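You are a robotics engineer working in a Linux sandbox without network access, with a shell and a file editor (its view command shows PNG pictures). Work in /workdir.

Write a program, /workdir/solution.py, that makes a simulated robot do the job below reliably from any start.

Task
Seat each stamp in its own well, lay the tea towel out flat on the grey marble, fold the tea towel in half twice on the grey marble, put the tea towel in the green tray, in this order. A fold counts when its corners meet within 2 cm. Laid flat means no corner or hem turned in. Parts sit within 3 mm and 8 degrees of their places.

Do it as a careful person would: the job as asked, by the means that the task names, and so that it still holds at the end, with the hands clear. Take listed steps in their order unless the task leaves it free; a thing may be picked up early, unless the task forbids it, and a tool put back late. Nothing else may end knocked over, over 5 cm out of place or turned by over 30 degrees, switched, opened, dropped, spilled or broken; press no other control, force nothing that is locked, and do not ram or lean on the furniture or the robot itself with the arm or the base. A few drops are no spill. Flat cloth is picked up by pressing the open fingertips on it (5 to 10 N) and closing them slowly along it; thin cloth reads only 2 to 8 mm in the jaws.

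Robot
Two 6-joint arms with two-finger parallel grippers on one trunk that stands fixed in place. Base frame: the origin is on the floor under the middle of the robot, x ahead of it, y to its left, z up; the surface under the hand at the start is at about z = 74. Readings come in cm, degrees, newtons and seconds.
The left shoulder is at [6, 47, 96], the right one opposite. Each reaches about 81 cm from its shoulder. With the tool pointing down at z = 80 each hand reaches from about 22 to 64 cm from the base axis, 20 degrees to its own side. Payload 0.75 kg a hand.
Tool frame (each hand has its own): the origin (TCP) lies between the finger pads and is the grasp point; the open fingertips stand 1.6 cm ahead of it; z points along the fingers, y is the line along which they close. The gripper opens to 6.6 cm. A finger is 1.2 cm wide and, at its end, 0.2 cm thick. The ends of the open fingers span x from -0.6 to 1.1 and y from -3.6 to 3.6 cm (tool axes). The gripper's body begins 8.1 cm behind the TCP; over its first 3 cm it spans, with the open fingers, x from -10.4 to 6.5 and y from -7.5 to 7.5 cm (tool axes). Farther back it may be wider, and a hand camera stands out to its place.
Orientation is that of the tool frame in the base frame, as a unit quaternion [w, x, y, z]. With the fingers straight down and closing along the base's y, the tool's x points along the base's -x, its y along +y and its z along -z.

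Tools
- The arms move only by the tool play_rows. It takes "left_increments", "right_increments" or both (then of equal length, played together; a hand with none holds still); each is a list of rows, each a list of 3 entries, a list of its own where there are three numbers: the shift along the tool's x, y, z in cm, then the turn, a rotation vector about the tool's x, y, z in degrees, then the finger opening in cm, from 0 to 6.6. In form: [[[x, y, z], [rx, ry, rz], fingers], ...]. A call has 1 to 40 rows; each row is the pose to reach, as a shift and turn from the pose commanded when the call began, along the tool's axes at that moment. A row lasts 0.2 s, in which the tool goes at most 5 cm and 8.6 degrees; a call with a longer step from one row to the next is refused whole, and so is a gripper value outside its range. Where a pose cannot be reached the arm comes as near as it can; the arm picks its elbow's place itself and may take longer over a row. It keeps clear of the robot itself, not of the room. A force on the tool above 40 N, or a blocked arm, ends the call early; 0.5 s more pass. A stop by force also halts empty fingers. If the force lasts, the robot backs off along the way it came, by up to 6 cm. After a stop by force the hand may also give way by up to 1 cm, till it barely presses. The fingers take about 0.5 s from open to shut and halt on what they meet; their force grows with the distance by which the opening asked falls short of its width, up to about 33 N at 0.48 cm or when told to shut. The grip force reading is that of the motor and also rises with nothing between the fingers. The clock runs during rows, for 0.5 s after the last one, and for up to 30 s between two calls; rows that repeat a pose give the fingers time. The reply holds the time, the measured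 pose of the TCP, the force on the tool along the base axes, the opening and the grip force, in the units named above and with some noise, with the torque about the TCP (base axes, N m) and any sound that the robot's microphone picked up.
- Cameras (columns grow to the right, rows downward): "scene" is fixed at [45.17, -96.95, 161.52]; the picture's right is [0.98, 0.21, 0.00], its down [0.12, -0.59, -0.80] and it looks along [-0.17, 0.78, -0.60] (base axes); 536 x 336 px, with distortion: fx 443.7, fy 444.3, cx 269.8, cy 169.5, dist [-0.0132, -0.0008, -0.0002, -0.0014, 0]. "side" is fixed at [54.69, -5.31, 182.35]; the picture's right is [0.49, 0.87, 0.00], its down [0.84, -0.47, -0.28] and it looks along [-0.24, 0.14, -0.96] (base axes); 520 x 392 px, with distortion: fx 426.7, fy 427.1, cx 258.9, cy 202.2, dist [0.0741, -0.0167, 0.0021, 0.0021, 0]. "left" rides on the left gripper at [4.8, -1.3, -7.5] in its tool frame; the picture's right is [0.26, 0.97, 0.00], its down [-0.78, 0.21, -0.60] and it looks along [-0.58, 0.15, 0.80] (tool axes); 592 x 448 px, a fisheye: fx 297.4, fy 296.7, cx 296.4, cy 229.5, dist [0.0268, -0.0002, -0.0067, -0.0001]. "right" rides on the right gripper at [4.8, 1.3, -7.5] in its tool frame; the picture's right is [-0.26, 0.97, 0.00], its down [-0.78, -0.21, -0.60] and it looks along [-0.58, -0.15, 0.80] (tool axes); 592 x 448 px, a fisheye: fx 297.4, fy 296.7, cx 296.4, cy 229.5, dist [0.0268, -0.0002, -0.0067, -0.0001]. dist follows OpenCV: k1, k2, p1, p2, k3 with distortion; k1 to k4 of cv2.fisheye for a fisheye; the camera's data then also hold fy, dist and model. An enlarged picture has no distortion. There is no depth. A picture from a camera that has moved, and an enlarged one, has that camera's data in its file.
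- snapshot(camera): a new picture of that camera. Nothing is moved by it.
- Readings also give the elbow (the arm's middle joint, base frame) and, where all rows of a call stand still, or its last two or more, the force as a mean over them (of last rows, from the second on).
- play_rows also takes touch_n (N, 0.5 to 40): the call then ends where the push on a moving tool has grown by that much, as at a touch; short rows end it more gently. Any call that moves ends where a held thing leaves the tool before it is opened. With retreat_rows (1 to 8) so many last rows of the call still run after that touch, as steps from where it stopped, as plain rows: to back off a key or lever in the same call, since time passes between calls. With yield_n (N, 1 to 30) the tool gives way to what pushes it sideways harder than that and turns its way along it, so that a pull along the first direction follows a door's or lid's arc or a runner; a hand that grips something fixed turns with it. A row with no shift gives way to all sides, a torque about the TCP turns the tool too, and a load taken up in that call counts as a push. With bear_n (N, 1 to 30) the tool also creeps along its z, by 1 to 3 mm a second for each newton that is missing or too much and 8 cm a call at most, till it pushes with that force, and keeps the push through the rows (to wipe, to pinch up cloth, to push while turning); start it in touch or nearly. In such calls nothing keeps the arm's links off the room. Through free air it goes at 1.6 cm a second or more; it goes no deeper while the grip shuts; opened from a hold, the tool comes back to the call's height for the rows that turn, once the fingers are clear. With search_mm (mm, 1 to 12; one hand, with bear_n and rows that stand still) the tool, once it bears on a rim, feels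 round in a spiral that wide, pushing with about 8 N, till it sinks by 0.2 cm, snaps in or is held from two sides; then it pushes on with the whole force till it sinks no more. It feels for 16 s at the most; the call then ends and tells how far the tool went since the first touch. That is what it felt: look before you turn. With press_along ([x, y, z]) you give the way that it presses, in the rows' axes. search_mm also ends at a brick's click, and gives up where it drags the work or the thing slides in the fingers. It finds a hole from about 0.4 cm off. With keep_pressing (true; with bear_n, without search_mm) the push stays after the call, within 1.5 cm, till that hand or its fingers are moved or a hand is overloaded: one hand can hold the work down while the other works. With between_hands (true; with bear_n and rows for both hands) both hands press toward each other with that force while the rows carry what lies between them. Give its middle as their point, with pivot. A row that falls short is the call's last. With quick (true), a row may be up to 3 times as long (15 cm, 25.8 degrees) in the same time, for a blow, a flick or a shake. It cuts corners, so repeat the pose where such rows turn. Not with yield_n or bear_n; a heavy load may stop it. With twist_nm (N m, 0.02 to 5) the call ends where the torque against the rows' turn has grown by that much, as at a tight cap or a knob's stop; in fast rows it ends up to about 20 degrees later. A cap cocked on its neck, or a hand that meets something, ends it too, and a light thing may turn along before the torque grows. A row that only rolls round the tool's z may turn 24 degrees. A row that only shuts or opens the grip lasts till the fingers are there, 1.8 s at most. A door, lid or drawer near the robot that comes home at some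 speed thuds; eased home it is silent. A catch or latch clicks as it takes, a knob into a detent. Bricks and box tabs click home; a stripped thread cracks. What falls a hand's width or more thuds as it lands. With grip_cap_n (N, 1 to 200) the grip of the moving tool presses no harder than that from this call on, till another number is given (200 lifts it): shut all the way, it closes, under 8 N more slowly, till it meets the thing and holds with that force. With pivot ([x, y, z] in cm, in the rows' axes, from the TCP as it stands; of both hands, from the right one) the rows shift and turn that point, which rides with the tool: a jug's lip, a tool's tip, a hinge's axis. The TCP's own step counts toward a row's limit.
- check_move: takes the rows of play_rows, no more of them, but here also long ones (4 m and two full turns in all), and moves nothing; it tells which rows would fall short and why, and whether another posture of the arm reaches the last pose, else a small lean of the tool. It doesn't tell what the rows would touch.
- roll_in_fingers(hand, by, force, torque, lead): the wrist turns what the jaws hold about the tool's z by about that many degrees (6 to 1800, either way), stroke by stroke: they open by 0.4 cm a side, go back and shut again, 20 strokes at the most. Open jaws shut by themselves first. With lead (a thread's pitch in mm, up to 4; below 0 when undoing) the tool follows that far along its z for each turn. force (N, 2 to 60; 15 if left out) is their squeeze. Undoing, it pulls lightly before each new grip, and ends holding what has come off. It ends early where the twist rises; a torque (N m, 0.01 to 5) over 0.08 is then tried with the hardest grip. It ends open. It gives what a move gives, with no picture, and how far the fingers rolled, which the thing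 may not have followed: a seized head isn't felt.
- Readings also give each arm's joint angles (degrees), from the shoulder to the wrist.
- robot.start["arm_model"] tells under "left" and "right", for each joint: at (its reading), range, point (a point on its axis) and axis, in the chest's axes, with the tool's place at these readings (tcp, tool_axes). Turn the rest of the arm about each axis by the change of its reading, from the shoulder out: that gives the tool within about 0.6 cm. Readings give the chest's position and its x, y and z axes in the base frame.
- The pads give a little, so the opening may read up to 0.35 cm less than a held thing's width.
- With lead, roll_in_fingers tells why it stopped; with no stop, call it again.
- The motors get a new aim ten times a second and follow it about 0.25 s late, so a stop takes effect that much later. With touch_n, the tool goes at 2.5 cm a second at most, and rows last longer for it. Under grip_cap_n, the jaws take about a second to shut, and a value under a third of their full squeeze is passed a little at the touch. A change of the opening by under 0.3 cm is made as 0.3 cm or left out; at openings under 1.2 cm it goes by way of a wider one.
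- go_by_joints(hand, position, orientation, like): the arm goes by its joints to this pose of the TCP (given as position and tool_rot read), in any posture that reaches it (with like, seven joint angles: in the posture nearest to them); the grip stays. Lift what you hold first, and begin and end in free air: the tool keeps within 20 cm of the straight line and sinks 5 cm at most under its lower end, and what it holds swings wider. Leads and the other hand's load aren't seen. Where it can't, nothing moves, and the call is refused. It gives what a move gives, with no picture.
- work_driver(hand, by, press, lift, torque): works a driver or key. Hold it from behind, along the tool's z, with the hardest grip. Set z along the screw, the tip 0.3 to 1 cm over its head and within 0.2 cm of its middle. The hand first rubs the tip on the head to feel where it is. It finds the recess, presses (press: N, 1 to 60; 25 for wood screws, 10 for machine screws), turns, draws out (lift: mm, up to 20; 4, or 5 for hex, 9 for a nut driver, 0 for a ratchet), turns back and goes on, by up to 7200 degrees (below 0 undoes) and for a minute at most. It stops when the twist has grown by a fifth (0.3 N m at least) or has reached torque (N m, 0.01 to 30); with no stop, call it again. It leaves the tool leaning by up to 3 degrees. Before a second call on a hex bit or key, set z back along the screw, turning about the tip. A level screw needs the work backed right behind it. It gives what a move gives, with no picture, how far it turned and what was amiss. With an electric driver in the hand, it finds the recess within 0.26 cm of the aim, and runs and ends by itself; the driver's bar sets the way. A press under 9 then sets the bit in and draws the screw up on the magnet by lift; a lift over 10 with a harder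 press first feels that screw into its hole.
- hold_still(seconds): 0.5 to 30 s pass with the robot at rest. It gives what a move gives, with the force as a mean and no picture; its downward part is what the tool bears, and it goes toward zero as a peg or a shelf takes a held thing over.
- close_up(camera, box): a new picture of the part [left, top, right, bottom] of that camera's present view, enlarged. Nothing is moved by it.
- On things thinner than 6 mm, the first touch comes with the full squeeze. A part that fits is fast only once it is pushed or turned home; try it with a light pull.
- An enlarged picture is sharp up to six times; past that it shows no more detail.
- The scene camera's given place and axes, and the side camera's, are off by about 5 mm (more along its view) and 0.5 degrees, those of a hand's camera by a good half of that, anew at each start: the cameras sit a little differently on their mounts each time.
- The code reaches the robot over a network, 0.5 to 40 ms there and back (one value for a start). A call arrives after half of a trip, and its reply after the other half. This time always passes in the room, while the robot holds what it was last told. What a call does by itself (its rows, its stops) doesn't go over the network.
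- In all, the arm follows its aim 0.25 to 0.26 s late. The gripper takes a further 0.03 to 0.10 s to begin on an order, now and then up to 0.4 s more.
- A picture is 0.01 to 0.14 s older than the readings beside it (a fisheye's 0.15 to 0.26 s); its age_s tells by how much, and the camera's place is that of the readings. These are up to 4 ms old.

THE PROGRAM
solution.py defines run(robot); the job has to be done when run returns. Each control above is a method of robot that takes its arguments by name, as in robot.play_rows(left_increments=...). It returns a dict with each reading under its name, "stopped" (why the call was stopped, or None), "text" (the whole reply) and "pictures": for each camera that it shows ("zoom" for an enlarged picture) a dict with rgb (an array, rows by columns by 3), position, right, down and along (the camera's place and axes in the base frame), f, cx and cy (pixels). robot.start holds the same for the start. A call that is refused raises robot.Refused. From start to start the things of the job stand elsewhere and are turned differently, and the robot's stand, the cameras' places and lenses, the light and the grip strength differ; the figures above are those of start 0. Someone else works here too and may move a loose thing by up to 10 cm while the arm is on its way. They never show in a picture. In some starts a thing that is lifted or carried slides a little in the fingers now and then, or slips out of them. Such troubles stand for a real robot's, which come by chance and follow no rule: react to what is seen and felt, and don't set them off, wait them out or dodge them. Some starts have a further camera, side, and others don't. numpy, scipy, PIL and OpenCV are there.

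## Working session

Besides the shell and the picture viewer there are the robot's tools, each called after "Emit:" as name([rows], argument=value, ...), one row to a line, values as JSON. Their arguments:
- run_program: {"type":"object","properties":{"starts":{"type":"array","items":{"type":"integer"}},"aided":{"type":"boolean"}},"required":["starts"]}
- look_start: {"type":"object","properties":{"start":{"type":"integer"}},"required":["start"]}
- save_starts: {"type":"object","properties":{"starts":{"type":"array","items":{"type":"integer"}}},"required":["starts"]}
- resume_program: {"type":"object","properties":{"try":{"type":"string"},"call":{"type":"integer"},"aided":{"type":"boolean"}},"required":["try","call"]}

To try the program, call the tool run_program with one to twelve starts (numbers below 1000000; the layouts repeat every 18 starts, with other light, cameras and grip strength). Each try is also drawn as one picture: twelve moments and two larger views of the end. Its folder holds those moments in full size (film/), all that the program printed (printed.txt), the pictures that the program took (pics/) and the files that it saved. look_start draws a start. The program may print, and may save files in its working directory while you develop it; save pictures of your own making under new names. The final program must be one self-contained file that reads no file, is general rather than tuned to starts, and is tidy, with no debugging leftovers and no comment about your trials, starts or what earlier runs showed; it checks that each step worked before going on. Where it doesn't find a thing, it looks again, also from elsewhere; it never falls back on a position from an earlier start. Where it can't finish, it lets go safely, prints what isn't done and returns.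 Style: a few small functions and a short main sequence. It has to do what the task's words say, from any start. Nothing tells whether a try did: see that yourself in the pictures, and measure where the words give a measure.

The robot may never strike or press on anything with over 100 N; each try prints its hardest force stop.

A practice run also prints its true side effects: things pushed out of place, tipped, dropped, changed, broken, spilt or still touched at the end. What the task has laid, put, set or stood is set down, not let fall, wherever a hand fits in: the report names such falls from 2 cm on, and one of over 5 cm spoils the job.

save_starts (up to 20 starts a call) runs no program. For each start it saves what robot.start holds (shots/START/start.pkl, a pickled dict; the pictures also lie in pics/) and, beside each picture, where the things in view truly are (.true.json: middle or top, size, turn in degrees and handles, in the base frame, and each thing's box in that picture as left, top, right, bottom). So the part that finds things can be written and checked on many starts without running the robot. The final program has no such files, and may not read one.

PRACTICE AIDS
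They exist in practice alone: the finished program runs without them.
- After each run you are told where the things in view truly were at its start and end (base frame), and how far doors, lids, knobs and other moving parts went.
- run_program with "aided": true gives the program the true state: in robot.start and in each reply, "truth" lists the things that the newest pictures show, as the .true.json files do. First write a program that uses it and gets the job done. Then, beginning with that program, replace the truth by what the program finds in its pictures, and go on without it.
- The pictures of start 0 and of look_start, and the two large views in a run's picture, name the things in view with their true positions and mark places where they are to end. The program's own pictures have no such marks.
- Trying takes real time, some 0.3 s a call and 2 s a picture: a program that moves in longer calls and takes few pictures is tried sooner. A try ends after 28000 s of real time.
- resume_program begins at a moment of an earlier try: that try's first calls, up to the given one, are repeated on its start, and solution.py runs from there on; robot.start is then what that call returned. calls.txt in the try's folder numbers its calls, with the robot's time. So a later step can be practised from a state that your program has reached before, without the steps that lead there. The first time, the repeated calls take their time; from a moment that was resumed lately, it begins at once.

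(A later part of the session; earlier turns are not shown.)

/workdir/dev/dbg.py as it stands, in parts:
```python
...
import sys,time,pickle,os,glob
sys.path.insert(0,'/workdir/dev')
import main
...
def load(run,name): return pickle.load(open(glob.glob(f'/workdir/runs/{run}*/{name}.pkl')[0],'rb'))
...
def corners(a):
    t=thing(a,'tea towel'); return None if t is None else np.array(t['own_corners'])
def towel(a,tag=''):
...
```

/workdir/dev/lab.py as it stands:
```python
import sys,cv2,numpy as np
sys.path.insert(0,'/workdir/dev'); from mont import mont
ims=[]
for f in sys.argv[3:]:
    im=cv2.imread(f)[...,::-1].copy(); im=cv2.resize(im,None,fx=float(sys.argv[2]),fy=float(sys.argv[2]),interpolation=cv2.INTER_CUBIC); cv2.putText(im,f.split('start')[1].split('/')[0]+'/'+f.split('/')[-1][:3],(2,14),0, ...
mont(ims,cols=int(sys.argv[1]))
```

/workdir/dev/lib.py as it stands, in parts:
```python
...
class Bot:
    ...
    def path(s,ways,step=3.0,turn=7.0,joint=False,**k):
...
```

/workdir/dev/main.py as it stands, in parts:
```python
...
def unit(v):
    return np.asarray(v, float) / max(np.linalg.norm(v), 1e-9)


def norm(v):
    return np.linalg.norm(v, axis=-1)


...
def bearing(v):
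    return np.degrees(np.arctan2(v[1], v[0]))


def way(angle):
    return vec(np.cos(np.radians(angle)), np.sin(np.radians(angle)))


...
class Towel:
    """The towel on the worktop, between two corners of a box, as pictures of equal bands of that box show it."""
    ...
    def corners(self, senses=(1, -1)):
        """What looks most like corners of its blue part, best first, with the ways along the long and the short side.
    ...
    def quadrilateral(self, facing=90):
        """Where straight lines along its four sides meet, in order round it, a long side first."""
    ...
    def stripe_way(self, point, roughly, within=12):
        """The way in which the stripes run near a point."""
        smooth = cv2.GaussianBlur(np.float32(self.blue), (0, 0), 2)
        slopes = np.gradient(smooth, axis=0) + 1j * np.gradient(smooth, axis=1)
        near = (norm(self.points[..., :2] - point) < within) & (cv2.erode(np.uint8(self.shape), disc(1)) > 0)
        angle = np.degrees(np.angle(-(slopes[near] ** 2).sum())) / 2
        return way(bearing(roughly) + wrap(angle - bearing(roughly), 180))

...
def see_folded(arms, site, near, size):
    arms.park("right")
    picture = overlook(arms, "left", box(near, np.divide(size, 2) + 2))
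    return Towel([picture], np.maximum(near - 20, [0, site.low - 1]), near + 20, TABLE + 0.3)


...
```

```bash
cd /workdir; for s in 112 113 121 122 46; do echo == $s; python3 -W ignore dev/brief.py runs/082_start$s 2>/dev/null | cut -c1-210 | head -24; done
```

```text
== 112
runs/082_start112 
  !FORCE [10]
  
  64s SURVEY 0.21 mis15.42 15.27 z[0.0,0.0,0.0,3.1] | 
  !pressed left [-0.1   0.27  0.24] roll -0.1     pressed [[41.9,0.6,74.1],[44.5,13.3,74.1],[32.8,25.9,74.1],[35.
  L:c0@2.0/w3.4/l1 ok[0.28]; 0.72,1,30; trail 
  !pressed right [-0.27 -0.09  0.22] roll -0.0     pressed [[51.7,23.3,104.8],[32.6,14.8,74.1],[26.8,5.7,75.0],[5
  R:c2@3.4/w3.4/l2 ok[0.24]; span45.6; trail 
  !pressed right [ 0.11 -0.17  0.22] roll -0.0     pressed [[51.7,23.2,105.2],[33.7,14.4,75.5],[28.0,4.7,74.3],[5
  R:c2@4.0/w3.4/l5 ok[0.22]; span45.6; EDGE False 
  231s SURVEY 0.53 mis13.05 13.05 z[3.3,0.3,0.0,0.3] | 
  !pressed left [-0.12  0.24  0.19] roll 0.1     pressed [[52.8,40.0,77.4],[45.6,-0.6,74.4],[50.3,-9.6,74.1],[30.
  L:c3@2.4/w3.4/l0 ok[0.22]; 0.71,1,-60; trail 
  !pressed right [ 0.01 -0.12  0.32] roll 0.1     pressed [[49.7,9.8,78.8],[37.2,2.7,74.2],[34.5,21.5,74.3],[51.8
  R:c1@4.1/w3.4/l13 ok[0.18]; span45.4; EDGE False 
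  328s SURVEY 0.57 mis14.24 14.24 z[0.0,2.6,0.1,2.4] | 
  !GAVE UP
  END 328 /1150
== 113
runs/082_start113 
  !FORCE [16]
  
  64s SURVEY 0.23 mis20.71 20.71 z[0.0,0.0,0.0,0.1] | 
  !pressed left [0.02 0.17 0.17] roll 0.0     pressed [[43.0,-0.1,74.1],[46.3,14.8,74.1],[33.4,25.6,74.1],[31.4,1
  L:c0@2.7/w3.4/l1 ok[0.22]; 0.83,1,36; trail 
  !pressed right [-0.15  0.01  0.26] roll 0.0     pressed [[52.5,22.8,103.4],[35.0,12.2,74.8],[26.0,9.0,74.1],[53
  R:c2@3.1/w3.4/l9 ok[0.26]; span45.7; EDGE False 
  169s SURVEY 0.58 mis21.73 21.73 z[1.8,0.0,0.0,0.2] | 
  !pressed left [-0.13  0.25  0.1 ] roll 0.1     pressed [[57.9,40.6,75.9],[32.7,7.4,74.1],[50.7,-10.2,74.1],[30.
  L:c3@0.9/w3.4/l0 ok[0.24]; 0.73,1,-54; trail 
  !pressed right [-0.07 -0.13  0.18] roll -0.0     pressed [[57.5,16.3,78.8],[29.9,1.2,74.1],[34.4,15.4,74.5],[51
  R:c1@2.9/w3.4/l1 ok[0.19]; span45.3; 
  !pressed right [-0.11 -0.05  0.24] roll 0.1     pressed [[30.4,29.2,74.1],[48.8,-10.7,75.3],[33.8,4.9,74.3],[53
  R:c2@1.0/w3.4/l6 ok[0.26]; 0.88,-1,54; EDGE True span40.1; 
  306s SURVEY 0.97 mis0.66 12.28 z[1.0,0.2,0.1,0.0] | 
  !hover left [ 0.02 -0.04  0.86] roll -0.1 right [0.05 0.06 0.75] roll 0.0     hover [[55.5,36.5,75.1],[58.0,-7.
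  
  !pressed left [ 0.35 -0.53  0.15] roll 0.1 right [0.6  0.86 0.52] roll 0.2     pressed [[55.9,36.2,75.1],[58.0,
  R:c3@19.4/w3.4/l29 L:c0@19.4/w3.4/l2 
  !ridge [[58.1,33.5,75.0],[57.8,-6.5,74.3],[26.5,-7.1,74.1],[27.1,33.3,74.1]] 76.0 MAX 51.5 01/23 40.0 40.4 03/1
  ok[0.24, 0.26]; 
  360s FOLDED sides [31.52 20.14 32.89 22.24] misfit 2.07 MAX 33.1 01/23 1.9 1.9 03/12 31.2 31.5 
  !hover left [ 0.06 -0.04  0.85] roll -0.2 right [0.07 0.05 0.8 ] roll 0.4     hover [[27.3,24.4,74.4],[26.5,22.
== 121
runs/082_start121 
  !FORCE [16]
  
  66s SURVEY 0.21 mis15.75 15.46 z[0.0,0.0,0.0,3.5] | 
  !pressed left [-0.06  0.21  0.35] roll -0.1     pressed [[42.0,2.6,74.1],[47.1,16.2,74.1],[35.8,28.5,74.1],[44.
  L:c0@2.7/w3.4/l1 MISS[0.0]; none; 
  !pressed left [-0.19  0.02  0.25] roll 0.0     pressed [[41.1,2.6,74.1],[47.1,16.2,74.1],[36.4,29.0,74.1],[44.8
  L:c2@1.1/w3.4/l1 ok[0.28]; 0.75,1,-132; trail 
  !pressed right [-0.08 -0.2   0.24] roll 0.1     pressed [[38.0,-1.1,74.4],[52.3,19.7,76.3],[51.5,22.3,99.7],[51
  R:c0@5.8/w3.4/l13 ok[0.32]; span45.2; trail 
  !pressed right [-0.06 -0.2   0.21] roll 0.1     pressed [[37.9,-4.0,75.0],[54.8,17.8,76.1],[49.8,23.0,99.9],[50
  R:c0@6.1/w3.4/l7 ok[0.32]; span45.1; EDGE False 
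  262s SURVEY 0.57 mis20.95 20.95 z[1.2,0.0,4.0,0.0] | 
  !GAVE UP
  END 262 /870
== 122
runs/082_start122 
  !FORCE [16]
  
  65s SURVEY 0.2 mis14.97 14.73 z[0.0,0.0,0.0,0.4] | 
  !pressed left [-0.04  0.08  0.1 ] roll -0.1     pressed [[42.2,9.2,74.1],[48.6,23.0,74.1],[36.9,34.3,74.1],[35.
  L:c0@2.0/w3.4/l1 ok[0.26]; 0.75,1,24; trail 
  !pressed right [-0.1  -0.12  0.08] roll -0.1     pressed [[51.4,22.7,105.4],[32.1,22.6,74.2],[20.6,4.7,75.6],[5
  R:c2@4.1/w3.4/l1 ok[0.36]; span45.3; 
  !pressed right [-0.03 -0.33  0.02] roll -0.0     pressed [[52.8,39.1,78.3],[31.6,3.1,74.1],[50.6,-10.4,74.8],[2
  R:c1@1.9/w3.4/l1 
  !note: 170.5 play_rows ['stopped in row 3 (right hand): the held thing left the tool; the commanded pose is now
  MISS[0.0]; 
  !note: 183.4 play_rows ["right hand out of reach, approached as far as the arm can: row 1 (row 1: the arm can't
  
  !pressed right [-0.4  -0.49  0.02] roll 0.0     pressed [[52.7,39.2,78.2],[32.8,2.8,74.2],[50.6,-10.4,74.8],[29
  
  !note: 184.3 play_rows ["right hand out of reach, approached as far as the arm can: row 1 (row 1: the arm can't
  
  !note: 185.8 play_rows ["right hand out of reach, approached as far as the arm can: row 1 (row 1: the arm can't
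  
  !note: 191.3 play_rows ["right hand out of reach, approached as far as the arm can: row 1 (row 1: the arm can't
  R:c1@1.0/w4.2/l1 ok[0.13]; 
  !pressed right [-0.07 -0.11 -0.  ] roll -0.1     pressed [[52.7,39.2,78.2],[31.2,3.7,74.1],[50.6,-10.4,74.8],[2
  R:c1@1.3/w5.0/l1 ok[0.92]; 0.72,-1,54; EDGE True span40.6; 
== 46
runs/082_start46 
  !FORCE [16]
  
  66s SURVEY 0.21 mis18.02 15.98 z[0.0,0.0,0.0,3.4] | 
  !pressed left [0.15 0.11 0.28] roll 0.1     pressed [[38.8,4.5,74.1],[42.4,17.3,74.1],[29.1,28.1,74.1],[32.6,19
  L:c0@2.4/w3.4/l1 ok[0.22]; 0.75,1,30; trail 
  !pressed right [-0.07  0.06  0.33] roll -0.1     pressed [[52.3,22.9,103.1],[38.1,7.7,74.3],[27.4,6.3,74.1],[51
  R:c2@3.8/w3.4/l9 ok[0.36]; span45.7; EDGE False 
  167s SURVEY 0.53 mis28.86 28.86 z[2.5,0.1,0.1,0.3] | 
  !pressed left [-0.07  0.17  0.15] roll -0.2     pressed [[57.5,41.3,76.6],[36.4,6.4,74.2],[52.9,-10.4,74.2],[31
  L:c3@1.6/w3.4/l0 ok[0.23]; 0.75,1,-54; trail 
  !pressed right [-0.12 -0.11  0.28] roll -0.1     pressed [[45.8,20.3,79.1],[27.6,7.7,74.0],[45.6,8.0,74.1],[53.
  R:c1@1.4/w3.4/l5 ok[0.33]; span45.4; 
  !pressed right [-0.01 -0.    0.16] roll -0.1     pressed [[31.1,25.1,74.1],[52.8,-6.1,74.8],[33.5,5.7,74.1],[54
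  R:c2@1.1/w3.4/l7 ok[0.26]; 0.84,-1,54; EDGE True span40.4; 
  301s SURVEY 0.97 mis0.65 12.27 z[0.5,1.3,0.1,0.0] | slide 
  324s SURVEY 0.97 mis0.66 12.27 z[0.4,1.3,0.1,0.0] | 
  !note: 336.4 play_rows ["right hand out of reach, approached as far as the arm can: row 2 (row 2: the arm would
  
  !hover left [0.01 0.   0.77] roll 0.1     hover [[55.3,36.8,74.5],[58.4,-6.6,75.4],[28.4,-10.1,74.2],[24.3,33.3
  
  !pressed left [ 0.23 -0.43  0.22] roll -0.2 right [0.32 0.45 0.47] roll 0.6     pressed [[55.3,36.8,74.6],[58.4
  R:c3@20.2/w3.4/l31 L:c1@20.0/w3.4/l5 
  !ridge [[56.6,35.2,74.5],[58.5,-5.5,75.4],[27.6,-7.8,74.1],[25.1,33.0,74.1]] 76.3 MAX 51.9 01/23 40.8 40.9 03/1
```

```bash
cd /workdir; python3 dev/lab.py 6 0.8 $(for s in 112 113 121 122 46 114 117 119 120 123 134 115; do ls runs/082_start$s/dbg/*take_tip.jpg | head -1;  ls runs/082_start$s/dbg/*take_long_edge.jpg | head -1; ls runs/082_start$s/dbg/*survey.jpg | sed -n 2p; done); python3 -c "
from PIL import Image; print(Image.open('/tmp/a.png').size)"
```

```text
(1626, 1446)
```

View /tmp/a.png

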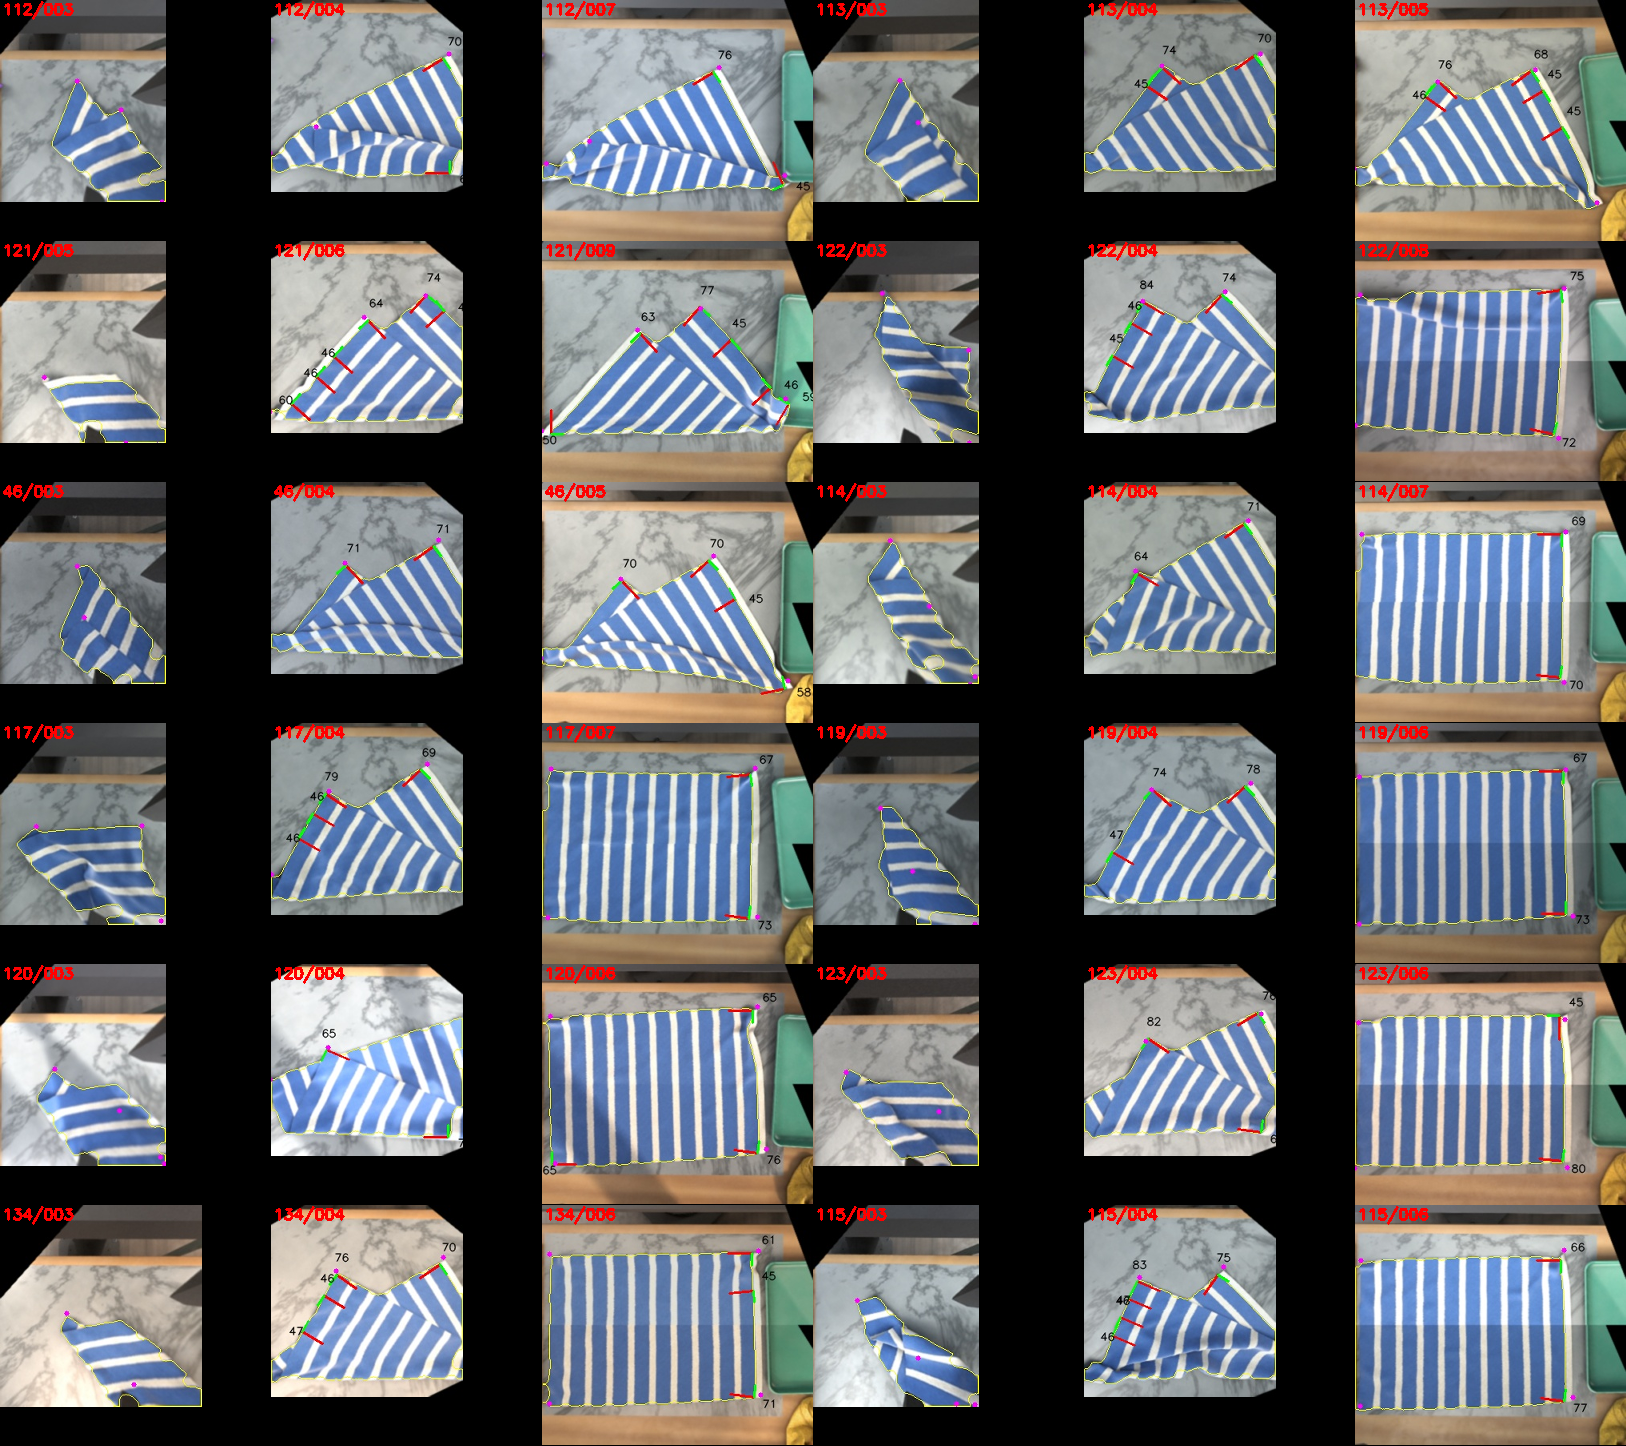

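```bash
cd /workdir; cat > /tmp/t1.py <<'E'
import sys,pickle,glob; sys.path.insert(0,'/workdir/dev')
from main import *
np.set_printoptions(precision=1,suppress=True)
for f in ['runs/082_start121/dbg/006.pkl','runs/082_start121/dbg/008.pkl','runs/082_start112/dbg/004.pkl','runs/082_start112/dbg/006.pkl']:
    d=pickle.load(open(f,'rb')); T=Towel(d['pic'],d['low'],d['high'],d['height']); kept=d['high']-28-42*way(-122)
    print(f,kept,d['towel']['own_corners'])
    for c in T.corners()[:4]: ch=kept-c.place; print('  ',round(c.score,2),c.place,c.sense,norm(ch).round(1),(c.along@unit(ch)).round(2),(T.stripe_way(kept-[6,24],c.across,5)@c.across).round(2))
E
python3 /tmp/t1.py; ls runs/082_start121/dbg/*.jpg
cat > dev/midline.py <<'E'
import sys,pickle,glob; sys.path.insert(0,'/workdir/dev')
from main import *
np.set_printoptions(precision=2,suppress=True,sign='+',floatmode='fixed',linewidth=200)
rows=[]
for f in sorted(glob.glob('runs/07[79]_start*/dbg/*see_folded.jpg')+glob.glob('runs/08[0-9]_start*/dbg/*see_folded.jpg')):
    d=pickle.load(open(f.replace('_see_folded.jpg','.pkl'),'rb')); c=np.array(d['towel']['own_corners'])[:,:2]
    if norm(c[0]-c[3])<25 or norm(c[0]-c[1])>1.6 or norm(c[2]-c[3])>1.6: continue
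    T=Towel(d['pic'],d['low'],d['high'],d['height']); w=unit(c[0]+c[1]-c[2]-c[3]); facing=0 if abs(w[1])>abs(w[0]) else -90
    a,b,cc,dd=T.quadrilateral(facing+90); crest,hems=sorted([(a+b)/2,(cc+dd)/2],key=lambda s:-s@way(facing))
    ahead=unit(unit(crest-hems)+way(bearing(T.stripe_way((crest+hems)/2,way(facing+90),9))-90)); side=way(bearing(ahead)+90)
    mid=c.mean(0); o=T.outline-hems
    def local(lo,hi):
        band=(T.places-hems)[((T.places-hems)@ahead>lo)&((T.places-hems)@ahead<hi)]@side
        return np.percentile(band,[0.5,99.5])
    e=local(0.5,4.5); e2=local(2,9); t=np.sort((c-hems)@side)
    rows.append([-(mid-hems)@side,e.mean()-(mid-hems)@side,e2.mean()-(mid-hems)@side])
    print(f[5:18],facing,np.array(rows[-1]),'edges',e,'true',t,'hems x',((c-hems)@ahead),'len',round(norm(crest-hems),1))
print(np.mean(rows,0),np.std(rows,0))
E
python3 -W ignore dev/midline.py
```

```text
runs/082_start121/dbg/006.pkl [53.2 37.6] [[54.5, -10.4, 74.9], [30.4, 22.2, 74.1], [48.2, 40.8, 76.3], [34.8, 9.4, 74.1]]
   0.75 [30.1 22.4] 1 27.6 0.26 0.01
   0.64 [35.4 10.3] -1 32.6 0.97 0.99
   0.61 [52.7 -5.7] 1 43.3 0.75 1.0
   0.47 [33.4 26.1] -1 22.8 0.21 0.12
runs/082_start121/dbg/008.pkl [53.2 37.5] [[55.4, -10.7, 75.3], [29.7, 22.6, 74.1], [48.0, 40.7, 76.2], [34.2, 9.4, 74.1]]
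   0.78 [29.4 22.7] 1 28.0 0.28 0.02
   0.65 [34.9 10.2] -1 32.8 0.97 0.99
   0.55 [53.2 -5.9] 1 43.5 0.81 1.0
   0.47 [40.1  5.4] -1 34.7 0.94 1.0
runs/082_start112/dbg/004.pkl [53.7 38. ] [[53.0, 40.1, 78.1], [45.9, -0.3, 74.3], [51.4, -10.0, 74.1], [30.6, 27.4, 74.4]]
   0.71 [31.6 26.3] 1 25.0 0.04 0.93
   0.67 [55.4 27.7] -1 10.4 -0.99 0.99
   0.35 [39.9  7.7] -1 33.3 0.66 0.96
   0.35 [55.9 15. ] 1 23.1 1.0 1.0
runs/082_start112/dbg/006.pkl [53.7 38. ] [[52.7, 39.7, 77.9], [45.6, -0.6, 74.4], [50.3, -9.6, 74.1], [30.2, 26.4, 74.4]]
   0.78 [31.1 25.4] 1 25.9 0.01 0.78
   0.42 [55.4 27.2] -1 10.9 -0.99 0.99
   0.38 [39.7  6.9] -1 34.1 0.67 0.84
   0.38 [42.1  2.9] -1 37.0 0.74 0.84
runs/082_start121/dbg/001_survey.jpg
runs/082_start121/dbg/002_take_corner.jpg
runs/082_start121/dbg/003_take_corner.jpg
runs/082_start121/dbg/004_take_corner.jpg
runs/082_start121/dbg/005_take_tip.jpg
runs/082_start121/dbg/006_take_long_edge.jpg
runs/082_start121/dbg/007_take_tip.jpg
runs/082_start121/dbg/008_take_long_edge.jpg
runs/082_start121/dbg/009_survey.jpg
077_start75/d 0 [+0.31 +0.12 +0.33] edges [-15.89 +15.50] true [-15.80 -15.79 +14.73 +15.63] hems x [-1.12 -0.93 -0.64 -0.69] len 20.7
077_start75/d 0 [+0.21 +0.20 +0.22] edges [-14.27 +14.24] true [-14.29 -13.90 +13.32 +14.02] hems x [-1.75 -1.34 -1.31 -1.29] len 20.6
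077_start76/d 0 [-0.59 -0.39 -0.56] edges [-15.26 +15.66] true [-14.79 -14.68 +15.72 +16.12] hems x [-1.36 -1.07 -0.97 -0.88] len 20.5
077_start76/d 0 [-0.48 -0.47 -0.46] edges [-14.49 +14.50] true [-13.73 -13.36 +14.40 +14.59] hems x [-2.01 -1.29 -1.64 -1.43] len 20.5
077_start78/d 0 [+0.10 -0.13 +0.30] edges [-16.15 +15.69] true [-15.93 -15.59 +15.41 +15.71] hems x [-1.27 -0.49 -0.48 -0.49] len 20.3
077_start86/d 0 [-0.11 -0.35 +0.12] edges [-16.49 +16.01] true [-15.64 -15.10 +15.29 +15.88] hems x [-1.25 +0.03 -0.58 -0.36] len 20.4
077_start89/d -90 [+0.17 +0.23 +0.31] edges [-15.73 +15.84] true [-16.13 -15.38 +15.31 +15.52] hems x [-0.79 +0.38 -0.06 -0.35] len 20.5
079_start46/d 0 [+0.05 +0.11 +0.10] edges [-15.60 +15.73] true [-15.82 -15.42 +15.08 +15.98] hems x [-1.37 -0.98 -1.06 -1.46] len 20.5
079_start49/d 0 [-0.01 +0.03 +0.01] edges [-15.88 +15.95] true [-16.00 -15.39 +15.31 +16.11] hems x [+1.06 +0.57 +0.89 +0.58] len 20.7
079_start51/d 0 [+0.14 +0.11 +0.26] edges [-15.78 +15.72] true [-16.24 -15.34 +15.46 +15.56] hems x [+0.24 +0.24 +0.28 -0.82] len 20.8
079_start92/d -90 [+0.04 +0.13 +0.04] edges [-15.57 +15.76] true [-15.86 -15.66 +15.44 +15.93] hems x [-0.71 -0.41 +0.91 -0.49] len 20.5
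079_start93/d 0 [+0.22 +0.31 +0.27] edges [-15.51 +15.67] true [-15.60 -15.50 +14.70 +15.50] hems x [-0.88 -0.57 -0.72 -0.73] len 20.7
079_start95/d 0 [+0.27 +0.22 +0.32] edges [-15.63 +15.53] true [-15.97 -15.77 +14.93 +15.73] hems x [-1.11 -0.41 -0.52 -0.72] len 20.5
079_start97/d 0 [-0.15 -0.17 -0.09] edges [-15.46 +15.41] true [-15.62 -15.33 +15.47 +16.07] hems x [-1.45 -1.14 -1.54 -1.53] len 20.4
080_start109/ -90 [-0.53 -0.51 -0.44] edges [-15.39 +15.44] true [-15.12 -14.72 +15.58 +16.38] hems x [-0.79 -0.68 -0.55 -0.66] len 20.7
080_start114/ 0 [+0.01 +0.07 +0.08] edges [-15.58 +15.69] true [-15.74 -15.64 +15.26 +16.07] hems x [-0.92 -1.12 -0.78 -0.71] len 20.6
080_start117/ 0 [-0.05 -0.00 -0.01] edges [-15.53 +15.61] true [-15.64 -15.63 +15.38 +16.08] hems x [-1.13 -0.93 -1.29 -1.40] len 20.6
080_start118/ 0 [-0.11 -0.16 -0.04] edges [-15.64 +15.53] true [-15.64 -15.24 +15.36 +15.96] hems x [-1.58 -0.98 -1.11 -1.30] len 20.5
080_start119/ 0 [+0.04 -0.02 +0.11] edges [-15.55 +15.45] true [-15.74 -15.64 +15.37 +15.87] hems x [-0.98 -0.78 -0.82 -0.63] len 20.8
082_start114/ 0 [+0.43 +0.48 +0.45] edges [-15.27 +15.39] true [-16.15 -15.85 +14.95 +15.36] hems x [-1.26 -1.15 -0.77 -0.59] len 20.6
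082_start117/ 0 [+0.03 +0.12 +0.16] edges [-15.41 +15.58] true [-15.76 -15.76 +15.34 +16.04] hems x [-1.22 -0.92 -1.01 -1.11] len 20.6
082_start119/ 0 [-0.18 -0.32 -0.05] edges [-16.02 +15.75] true [-15.63 -15.45 +15.59 +16.21] hems x [-1.05 -0.73 -0.82 -0.45] len 20.9
082_start120/ 0 [-0.32 -0.33 -0.27] edges [-15.48 +15.45] true [-15.39 -15.08 +15.63 +16.14] hems x [-1.66 -1.37 -1.83 -1.65] len 20.7
082_start122/ 0 [+0.35 +0.28 +0.38] edges [-15.65 +15.52] true [-16.02 -15.92 +14.98 +15.58] hems x [-1.19 -1.09 -0.79 -0.69] len 20.6
082_start123/ 0 [+0.24 +0.27 +0.32] edges [-15.60 +15.67] true [-16.11 -15.70 +15.02 +15.83] hems x [-0.46 -0.64 -0.30 -0.24] len 20.5
[+0.00 -0.01 +0.07] [+0.26 +0.26 +0.27]
```

```bash
cd /workdir; cat dev/src/c_stamps.py; cat dev/ed.py; cat dev/mock.py | head -80
```

```text
def colour_spots(picture):
    """Name and place of each patch that has a stamp's colour and about its size."""
    eye = picture["position"]
    points = grid(eye - 35, eye + 35, RIM, 5)
    label = tints(redraw(picture, points))
    spots = []
    for index, name in enumerate(STAMPS):
        parts, count = ndimage.label(ndimage.binary_opening(label == index, np.ones((3, 3))))
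        for part in range(1, count + 1):
            patch = points[parts == part]
            if 2.5 < len(patch) / 25 < 30 and np.ptp(patch, axis=0).max() < 9 and norm(patch.mean(0) - eye) < 1.7 * (eye[2] - RIM):
                spots.append((name, patch.mean(0)))
    return spots


def holder_among(spots):
    """The pose of the holder that puts most wells at spots of their colours; None unless five are."""
    best, most = None, 4.0
    for (one, here), (two, there) in itertools.combinations(spots, 2):
        if one != two:
            turn = bearing(there - here) - bearing(np.subtract(STAMPS[two][2], STAMPS[one][2]))
            holder = np.r_[here - rz(turn).apply(at(STAMPS[one][2], 0)), wrap(turn), 0, 0]
            score = sum(max(0, 1 - (norm(place - well_place(holder, name)) / 2) ** 2) for name, place in spots)
            if score > most:
                best, most = holder, score
    return best


def around(point, reach, height=STAMP_HEIGHT):
    return point[:3] + list(itertools.product((-reach, reach), (-reach, reach), (0, height)))


# ---------------------------------------------------------------- seating the stamps

STAMP_HAND = "right"
GRASP_HEIGHT = 3.3
CARRY_HEIGHT = WELL_FLOOR + STAMP_HEIGHT + 0.9


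def view_from_above(arms, hand, point, height, spin=0, near=None):
    """A picture in which the point shows clear of the fingers; enlarged to what is near it, if that is given."""
    yaw = heading(hand, point) + spin
    place = at(point[:2] + 1.5 * way(yaw), height)
    turn = upright(hand, place, yaw)
    if norm(arms.goal(hand)[0] - place) > 25:
        arms.jump(hand, place, turn)
    else:
        arms.follow({hand: [(at(arms.goal(hand)[0], max(arms.goal(hand)[0][2], 84)), None, None), (place, turn, None)]})
    return arms.look(hand, near)


def measure_holder(arms, holder, empty):
    """Pose of the holder from a close look at its empty wells; None if it is not about there."""
    picture = view_from_above(arms, STAMP_HAND, holder, 93, 0, around(holder, 10, 0))
    for _ in range(3):
        holder, fit = see_wells(picture, holder, empty, (2, 2, 0.02, 10, 0.01, 0.01))
    return holder if fit > 0.5 else None


def find_holder(arms, empty, last=None):
    """Pose of the holder: where it last was, or else sought along the worktop."""
    holder = None if last is None else measure_holder(arms, last, empty)
    for y in (-22, -8, -36, 6):
        if holder is None:
            rough = holder_among(colour_spots(view_from_above(arms, STAMP_HAND, vec(43, y), 99, 60)))
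            holder = None if rough is None else measure_holder(arms, rough, empty)
    if holder is None:
        raise Trouble("the stamp holder was not found")
    return holder


def loose_stamps(arms, holder, wanted):
    """Rough places of the stamps on and about the board, from as many views as it takes to see the wanted one."""
    board, places = holder[:3] - [13, 0, 0], {}
    for offset, spin in (((0, 0), 0), ((0, -7), 60), ((4, 10), -30), ((12, 0), 0), ((0, -14), 0), ((-3, 16), 0)):
        spots = colour_spots(view_from_above(arms, STAMP_HAND, board[:2] + offset, 99, spin))
        for name, place in sorted(spots, key=lambda spot: norm(spot[1] - board)):
            if norm(place - well_place(holder, name)) > 2.5 and np.abs(place - board).max() < 21:
                places.setdefault(name, place)
        if wanted in places:
            break
    return places


def measure_stamp(arms, name, place):
    """Pose of a standing stamp from a close look."""
    for _ in range(2):
        guess = vec(*place[:2], BOARD, 0, 0, 0)
        picture = view_from_above(arms, STAMP_HAND, place, 85.5, 0, around(guess, 4))
        place, fit = see_stamp(picture, name, guess, (3, 3, 1, 30, 1, 1), any_turn=True)
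        if fit > 0.5 and norm((place - guess)[:2]) < 1.5:
            if abs(place[2] - BOARD) < 0.45 and norm(place[4:]) < 4:
                place = see_stamp(picture, name, vec(*place[:2], BOARD, place[3], 0, 0), (1, 1, 0.01, 10, 0.01, 0.01))[0]
            return place
        if fit < 0.3:
            break
    raise Trouble(f"the {name} stamp was not seen standing where it was expected")


def grasp_turn(name, stamp, holder):
    """How to take the stamp so that the hand also reaches the well with the stamp lined up."""
    well, period = well_place(holder, name), STAMPS[name][1]
    twist = wrap(holder[3] - stamp[3], period)
    twists = (0, 30, -30) if period == 1 else (twist, twist - np.sign(twist) * period)
    for lean, spin, twist in itertools.product((0, 10, 15, 20, 25, 30), (0, 25, -25, 50, -50), twists):
        placing = tool(heading(STAMP_HAND, well) + spin, lean)
        taking = rz(-twist) * placing
        poses = [(at(place, z), turn) for place, turn in ((stamp, taking), (well, placing)) for z in (78, 85)]
        if all(room(STAMP_HAND, *pose) > 6 and inverse(STAMP_HAND, *pose)[4] > 15 for pose in poses):
            return taking, twist
    raise Trouble(f"the {name} stamp is out of reach")


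def take_stamp(arms, name, stamp, turn):
    """Grip the knob and lift the stamp clear of the others; gives the tool's pose at the grip."""
    hand, knob = STAMP_HAND, stamp[:3] + [0, 0, GRASP_HEIGHT]
    arms.follow({hand: [(knob + [0, 0, 5], turn, 3.8), (knob + [0, 0, 3.2], None, None)]})
    if not arms.sink(hand, knob):
        raise Trouble(f"the fingers met something over the {name} stamp")
    arms.fingers(hand, 3.0, 2.4, 0, 0)
    grasp = arms.pose(hand)
    if abs(arms.gap(hand) - 2 * KNOB) > 0.5 or not arms.move(hand, at(knob, CARRY_HEIGHT + GRASP_HEIGHT), step=1.5):
        raise Trouble(f"the {name} stamp did not stay in the fingers")
    return grasp


def ridden(pose, old, new):
    """Pose of a thing after the tool that holds it has gone from one pose to another."""
    turn = new[1] * old[1].inv()
    whole = turn * Rot.from_rotvec(np.radians([pose[4], pose[5], 0])) * rz(pose[3])
    up = whole.apply([0, 0, 1])
    tilt = np.arccos(np.clip(up[2], -1, 1)) * unit([-up[1], up[0], 0])
    spin = bearing((Rot.from_rotvec(-tilt) * whole).apply([1, 0, 0]))
    return np.r_[new[0] + turn.apply(pose[:3] - old[0]), spin, np.degrees(tilt[:2])]


def tool_for(pose, held, point, spin):
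    """Pose of the tool that stands a thing, seen at a pose with the tool at held, upright at a point."""
    turn = rz(spin) * Rot.from_rotvec(-np.radians([pose[4], pose[5], 0]))
    return point + turn.apply(held[0] - pose[:3]), turn * held[1]


def inspect_held(arms, name, stamp, held, twist, well):
    """Carry the stamp to where it hides its well from the camera, and see how it sits in the fingers."""
    hand = STAMP_HAND
    point, turn = tool_for(stamp, held, at(well, CARRY_HEIGHT), twist)
    sight = carried(arms.camera(hand), arms.pose(hand), (point, turn))["position"] - at(well, CARRY_HEIGHT)
    point = point + at(sight, 0) * (CARRY_HEIGHT - WELL_FLOOR) / sight[2]
    arms.follow({hand: [(at(arms.goal(hand)[0], point[2]), None, None), (point, turn, None)]}, step=2)
    arms.wait()
    guess, held = ridden(stamp, held, arms.pose(hand)), arms.pose(hand)
    if arms.gap(hand) < KNOB:
        raise Trouble(f"the {name} stamp slipped out of the fingers")
    return (*see_stamp(arms.look(hand, around(guess, 3.2)), name, guess, (1, 1, 0.2, 10, 0.5, 0.5), fingers=held), held)


def press_home(arms, seat, turn):
    """Lower the held stamp until the tool is at seat. False if it meets something above that."""
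    hand, hover = STAMP_HAND, seat + [0, 0, RIM - WELL_FLOOR + 0.35]
    arms.move(hand, seat + [0, 0, 4.5], turn)
    if arms.sink(hand, hover) and arms.lower_onto(hand, hover, turn):
        arms.shift(hand, seat - hover - [0, 0, 0.25], step=0.3)
    return arms.pose(hand)[0][2] < seat[2] + 0.45 and arms.gap(hand) > KNOB


def let_go_stamp(arms):
    arms.fingers(STAMP_HAND, 2.4, 3.2, 3.2)
    arms.shift(STAMP_HAND, vec(0, 0, 5), step=1.5)
    arms.fingers(STAMP_HAND, OPEN)


def seat_stamp(arms, name, stamp, holder, spare):
    """Put a stamp into its well; if it will not go in, stand it at the spare place."""
    hand, well = STAMP_HAND, well_place(holder, name)
    turn, twist = grasp_turn(name, stamp, holder)
    taken = held = take_stamp(arms, name, stamp, turn)
    for _ in range(2):
        stamp, fit, held = inspect_held(arms, name, stamp, held, twist, well)
        twist = wrap(holder[3] - stamp[3], STAMPS[name][1])
        if fit > 0.5 and press_home(arms, *tool_for(stamp, held, at(well, WELL_FLOOR), twist)):
            return let_go_stamp(arms)
    point = at(spare, BOARD + GRASP_HEIGHT)
    arms.follow({hand: [(at(arms.goal(hand)[0], held[0][2]), None, None), (at(point, held[0][2]), taken[1], None),
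                        (point + [0, 0, 3], None, None)]})
    arms.sink(hand, point - [0, 0, 0.3])
    raise Trouble(f"the {name} stamp did not go into its well")


def is_seated(arms, name, holder):
    guess = np.r_[at(well_place(holder, name), WELL_FLOOR), holder[3:]]
    picture = view_from_above(arms, STAMP_HAND, guess, 86, 0, around(guess, 3.5))
    stamp, fit = see_stamp(picture, name, guess, (1, 1, 1, 10, 1, 1), sunk=True)
    return fit > 0.5 and norm((stamp - guess)[:2]) < 0.45 and stamp[2] < WELL_FLOOR + 0.5 and norm(stamp[4:]) < 6


def seat_stamps(arms):
    """Seat every stamp; gives the names of those that are not."""
    todo, places, first, holder = list(STAMPS), {}, {}, None
    for name in list(STAMPS) * 4:
        if name not in todo:
            continue
        holder = find_holder(arms, todo, holder)
        try:
            if name not in places:
                places = {**places, **loose_stamps(arms, holder, name)}
            stamp = measure_stamp(arms, name, places.pop(name, well_place(holder, name)))
            seat_stamp(arms, name, stamp, holder, first.setdefault(name, stamp))
            if is_seated(arms, name, holder):
                todo.remove(name)
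        except Trouble as trouble:
            print(f"{trouble}; looking again")
            let_go_stamp(arms)
            holder = None
    return todo
def sub(f,a,b):
    s=open(f).read(); assert s.count(a)==1,(f,a,s.count(a)); open(f,'w').write(s.replace(a,b))
def between(f,a,b,new):
    s=open(f).read(); i=s.index(a); j=s.index(b,i) if b else len(s); open(f,'w').write(s[:i]+new+s[j:])
A,B,C,D,E,F,G=['dev/src/'+n+'.py' for n in('a_core','b_stampsee','c_stamps','d_clothsee','e_cloth','f_fold','g_run')]
"""kinematic dry run of the cloth motions"""
import sys; sys.path.insert(0,'/workdir/dev')
import main,pickle
from main import *
np.set_printoptions(precision=1,suppress=True,linewidth=200)
def keepout(h,p):
    z=p[2]
    need=np.interp(z,[76,80,83,86],[25.3,24.2,22.6,12])
    if h=='left' and p[1]>=36: need=max(need,np.interp(z,[80,86,89,95],[27,22,20,12]))
    return need-p[0]
class Mock(Arms):
    def __init__(s):
        s.grip={h:OPEN for h in HANDS}; s.aim={}; s.sent={}; s.error={h:np.zeros(12) for h in HANDS}; s.sense={h:np.zeros(6) for h in HANDS}; s.read={}; s.moving=False; s.rows=0
        for h in HANDS: p=vec(26,-58*SIGN[h],104); s.aim[h]=s.sent[h]=inverse(h,p,upright(h,p))
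    def joints(s,h): return s.aim[h]
    def motor_pose(s,h): return forward(h,s.sent[h])
    def gap(s,h): return max(s.grip[h],0.3)
    def command(s,h,q,b): return q
    def forget_aim(s,h): pass
    def recover_aim(s,h): pass
    def wait(s,*a): pass
    def check(s,rows):
        who=[f.f_code.co_name for f in (sys._getframe(k) for k in range(2,6) if k<len(__import__('inspect').stack())) if f.f_code.co_name not in('follow','carry','move','shift','<module>','<genexpr>')][:2]
        for h,R in rows.items():
            Q=np.vstack([s.sent[h],np.array(R)[:,:6]]); rm=np.minimum(Q-LIMITS[:,0],LIMITS[:,1]-Q); P=[forward(h,q) for q in Q]
            k,j=np.unravel_index(rm.argmin(),rm.shape)
            if rm.min()<2: print('   LIMIT',who,h,'joint',j+1,round(rm.min(),1),P[k][0])
            ko=[keepout(h,p) for p,_ in P]
            if max(ko)>0: print('   KEEPOUT',who,h,round(max(ko),1),P[np.argmax(ko)][0])
            if len(R)>1 and np.abs(np.diff(Q,axis=0)).max()>40: k=np.abs(np.diff(Q,axis=0)).max(1).argmax(); print('   FLIP',who,h,Q[k],Q[k+1],P[k][0])
            o=OTHER[h]; PO=[forward(o,q) for q in np.array(rows[o])[:,:6]] if o in rows else [forward(o,s.sent[o])]*len(R)
            d=min(norm((p-R_.apply([0,0,10]))-(po-Ro.apply([0,0,10]))) for (p,R_),(po,Ro) in zip(P[1:],PO))
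            if d<19 and h=='left': print('   NEAR',who,round(d,1))
            lean=max(np.degrees(np.arccos(min(1,-R_.apply([0,0,1])[2]))) for _,R_ in P)
            if lean>78: print('   lean',who,h,round(lean))
    def send(s,rows,**k):
        s.check(rows); s.rows+=max(map(len,rows.values()))
        for h in rows: s.sent[h],s.grip[h]=rows[h][-1][:6],rows[h][-1][6]
        return True
    def jump(s,h,p,R):
        q=inverse(h,p,R); s.sent[h]=q; s.check({h:[np.r_[q,0]]}); s.aim[h]=q; return True
    def look(s,*a): return None
def site_for(yc,turn=0):
    s=Site.__new__(Site); s.marble=vec(41,yc); s.tray=vec(40,yc+32.5); s.tray_turn=turn; s.edge=20; s.low=yc-25; s.middle=yc-1.7; return s
class FakeTowel:
    def __init__(s,mid,size,ang=0,cs=()): s.mid,s.size,s.ang,s.cs=mid,vec(*size),ang,cs; s.places=s.outline=box(mid,s.size/2)[:,:2]
    def corners(s): return list(s.cs)
    def inner(s): return s.places
    def frame(s,f=90): return s.mid,s.size,way(f),way(f-90)
    def white_hem(s,c): return 1
    def hem_end(s): return 1
    def white_stripe(s,p,a): return p
    def stripe_way(s,p,r,w=0): return unit(r)
    def end_of(s,p,o): return p+o*(np.max((s.places-p)@o))
    def quadrilateral(s,f=90):
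        a,c=way(f)*s.size.max()/2,way(f-90)*s.size.min()/2; return np.array([s.mid+a+c,s.mid-a+c,s.mid-a-c,s.mid+a-c])
def C(p,ang,sense): return Corner(0.9,vec(*p),way(ang),way(ang+90*sense),sense)
NEXT=[]
def take_corner(arms,site,hand,near,reach,suits=lambda c:True,grip=long_hem_grip,senses=0):
    c=NEXT.pop(0)
    if c is None: view_from_above(arms,hand,near,89+reach/2); return None
    view_from_above(arms,hand,near,89+reach/2); g=reach_for(site,hand,*grip(c,3.4))
    if not g or not suits(c): print('   NOGRIP',hand,c.place,bool(g),near); NEXT.insert(0,c); return None
    pick_up(arms,hand,*g,3.4); return c
main.take_corner=take_corner
main.overlook=lambda a,h,pts,yaw=0:a.jump(h,at(pts.mean(0)-[12,0,0],105),upright(h,at(pts.mean(0)-[12,0,0],105),15*SIGN[h]+yaw))
def take_tip(a,s,near):
    view_from_above(a,'right',near,95); p=vec(32,near[1]+1); pick_up(a,'right',*reach_for(s,'right',p,heading('right',p)),3.4,0.3)
main.take_tip=take_tip
def take_fold(a,s,t,h,n):
    p=vec(38,s.marble[1]+18) if h=='left' else vec(38,7); g=reach_for(s,h,p,heading(h,p))
    a.jump(h,*tips_at(h,at(p,88))[:2]); return pick_up(a,h,*g,5.5,1.4)
main.take_fold=take_fold
if __name__=='__main__':
  for yc in (15,25,5):
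    print('yc',yc); a=Mock(); s=site_for(yc); low=s.low; lane=np.clip(low+3,-8,-2)
    A=C((40.5,yc-9-3*(yc==5)),35,1); B=C((31,low+13),58,-1)
    main.Towel=lambda *k:FakeTowel(vec(40,yc),(20,36),cs=[B])
    NEXT[:]=[A,B]; a=Mock()
    try: open_further(a,s,FakeTowel(vec(40,yc+1),(4,30),cs=[A])); print('  left over',len(NEXT))
```

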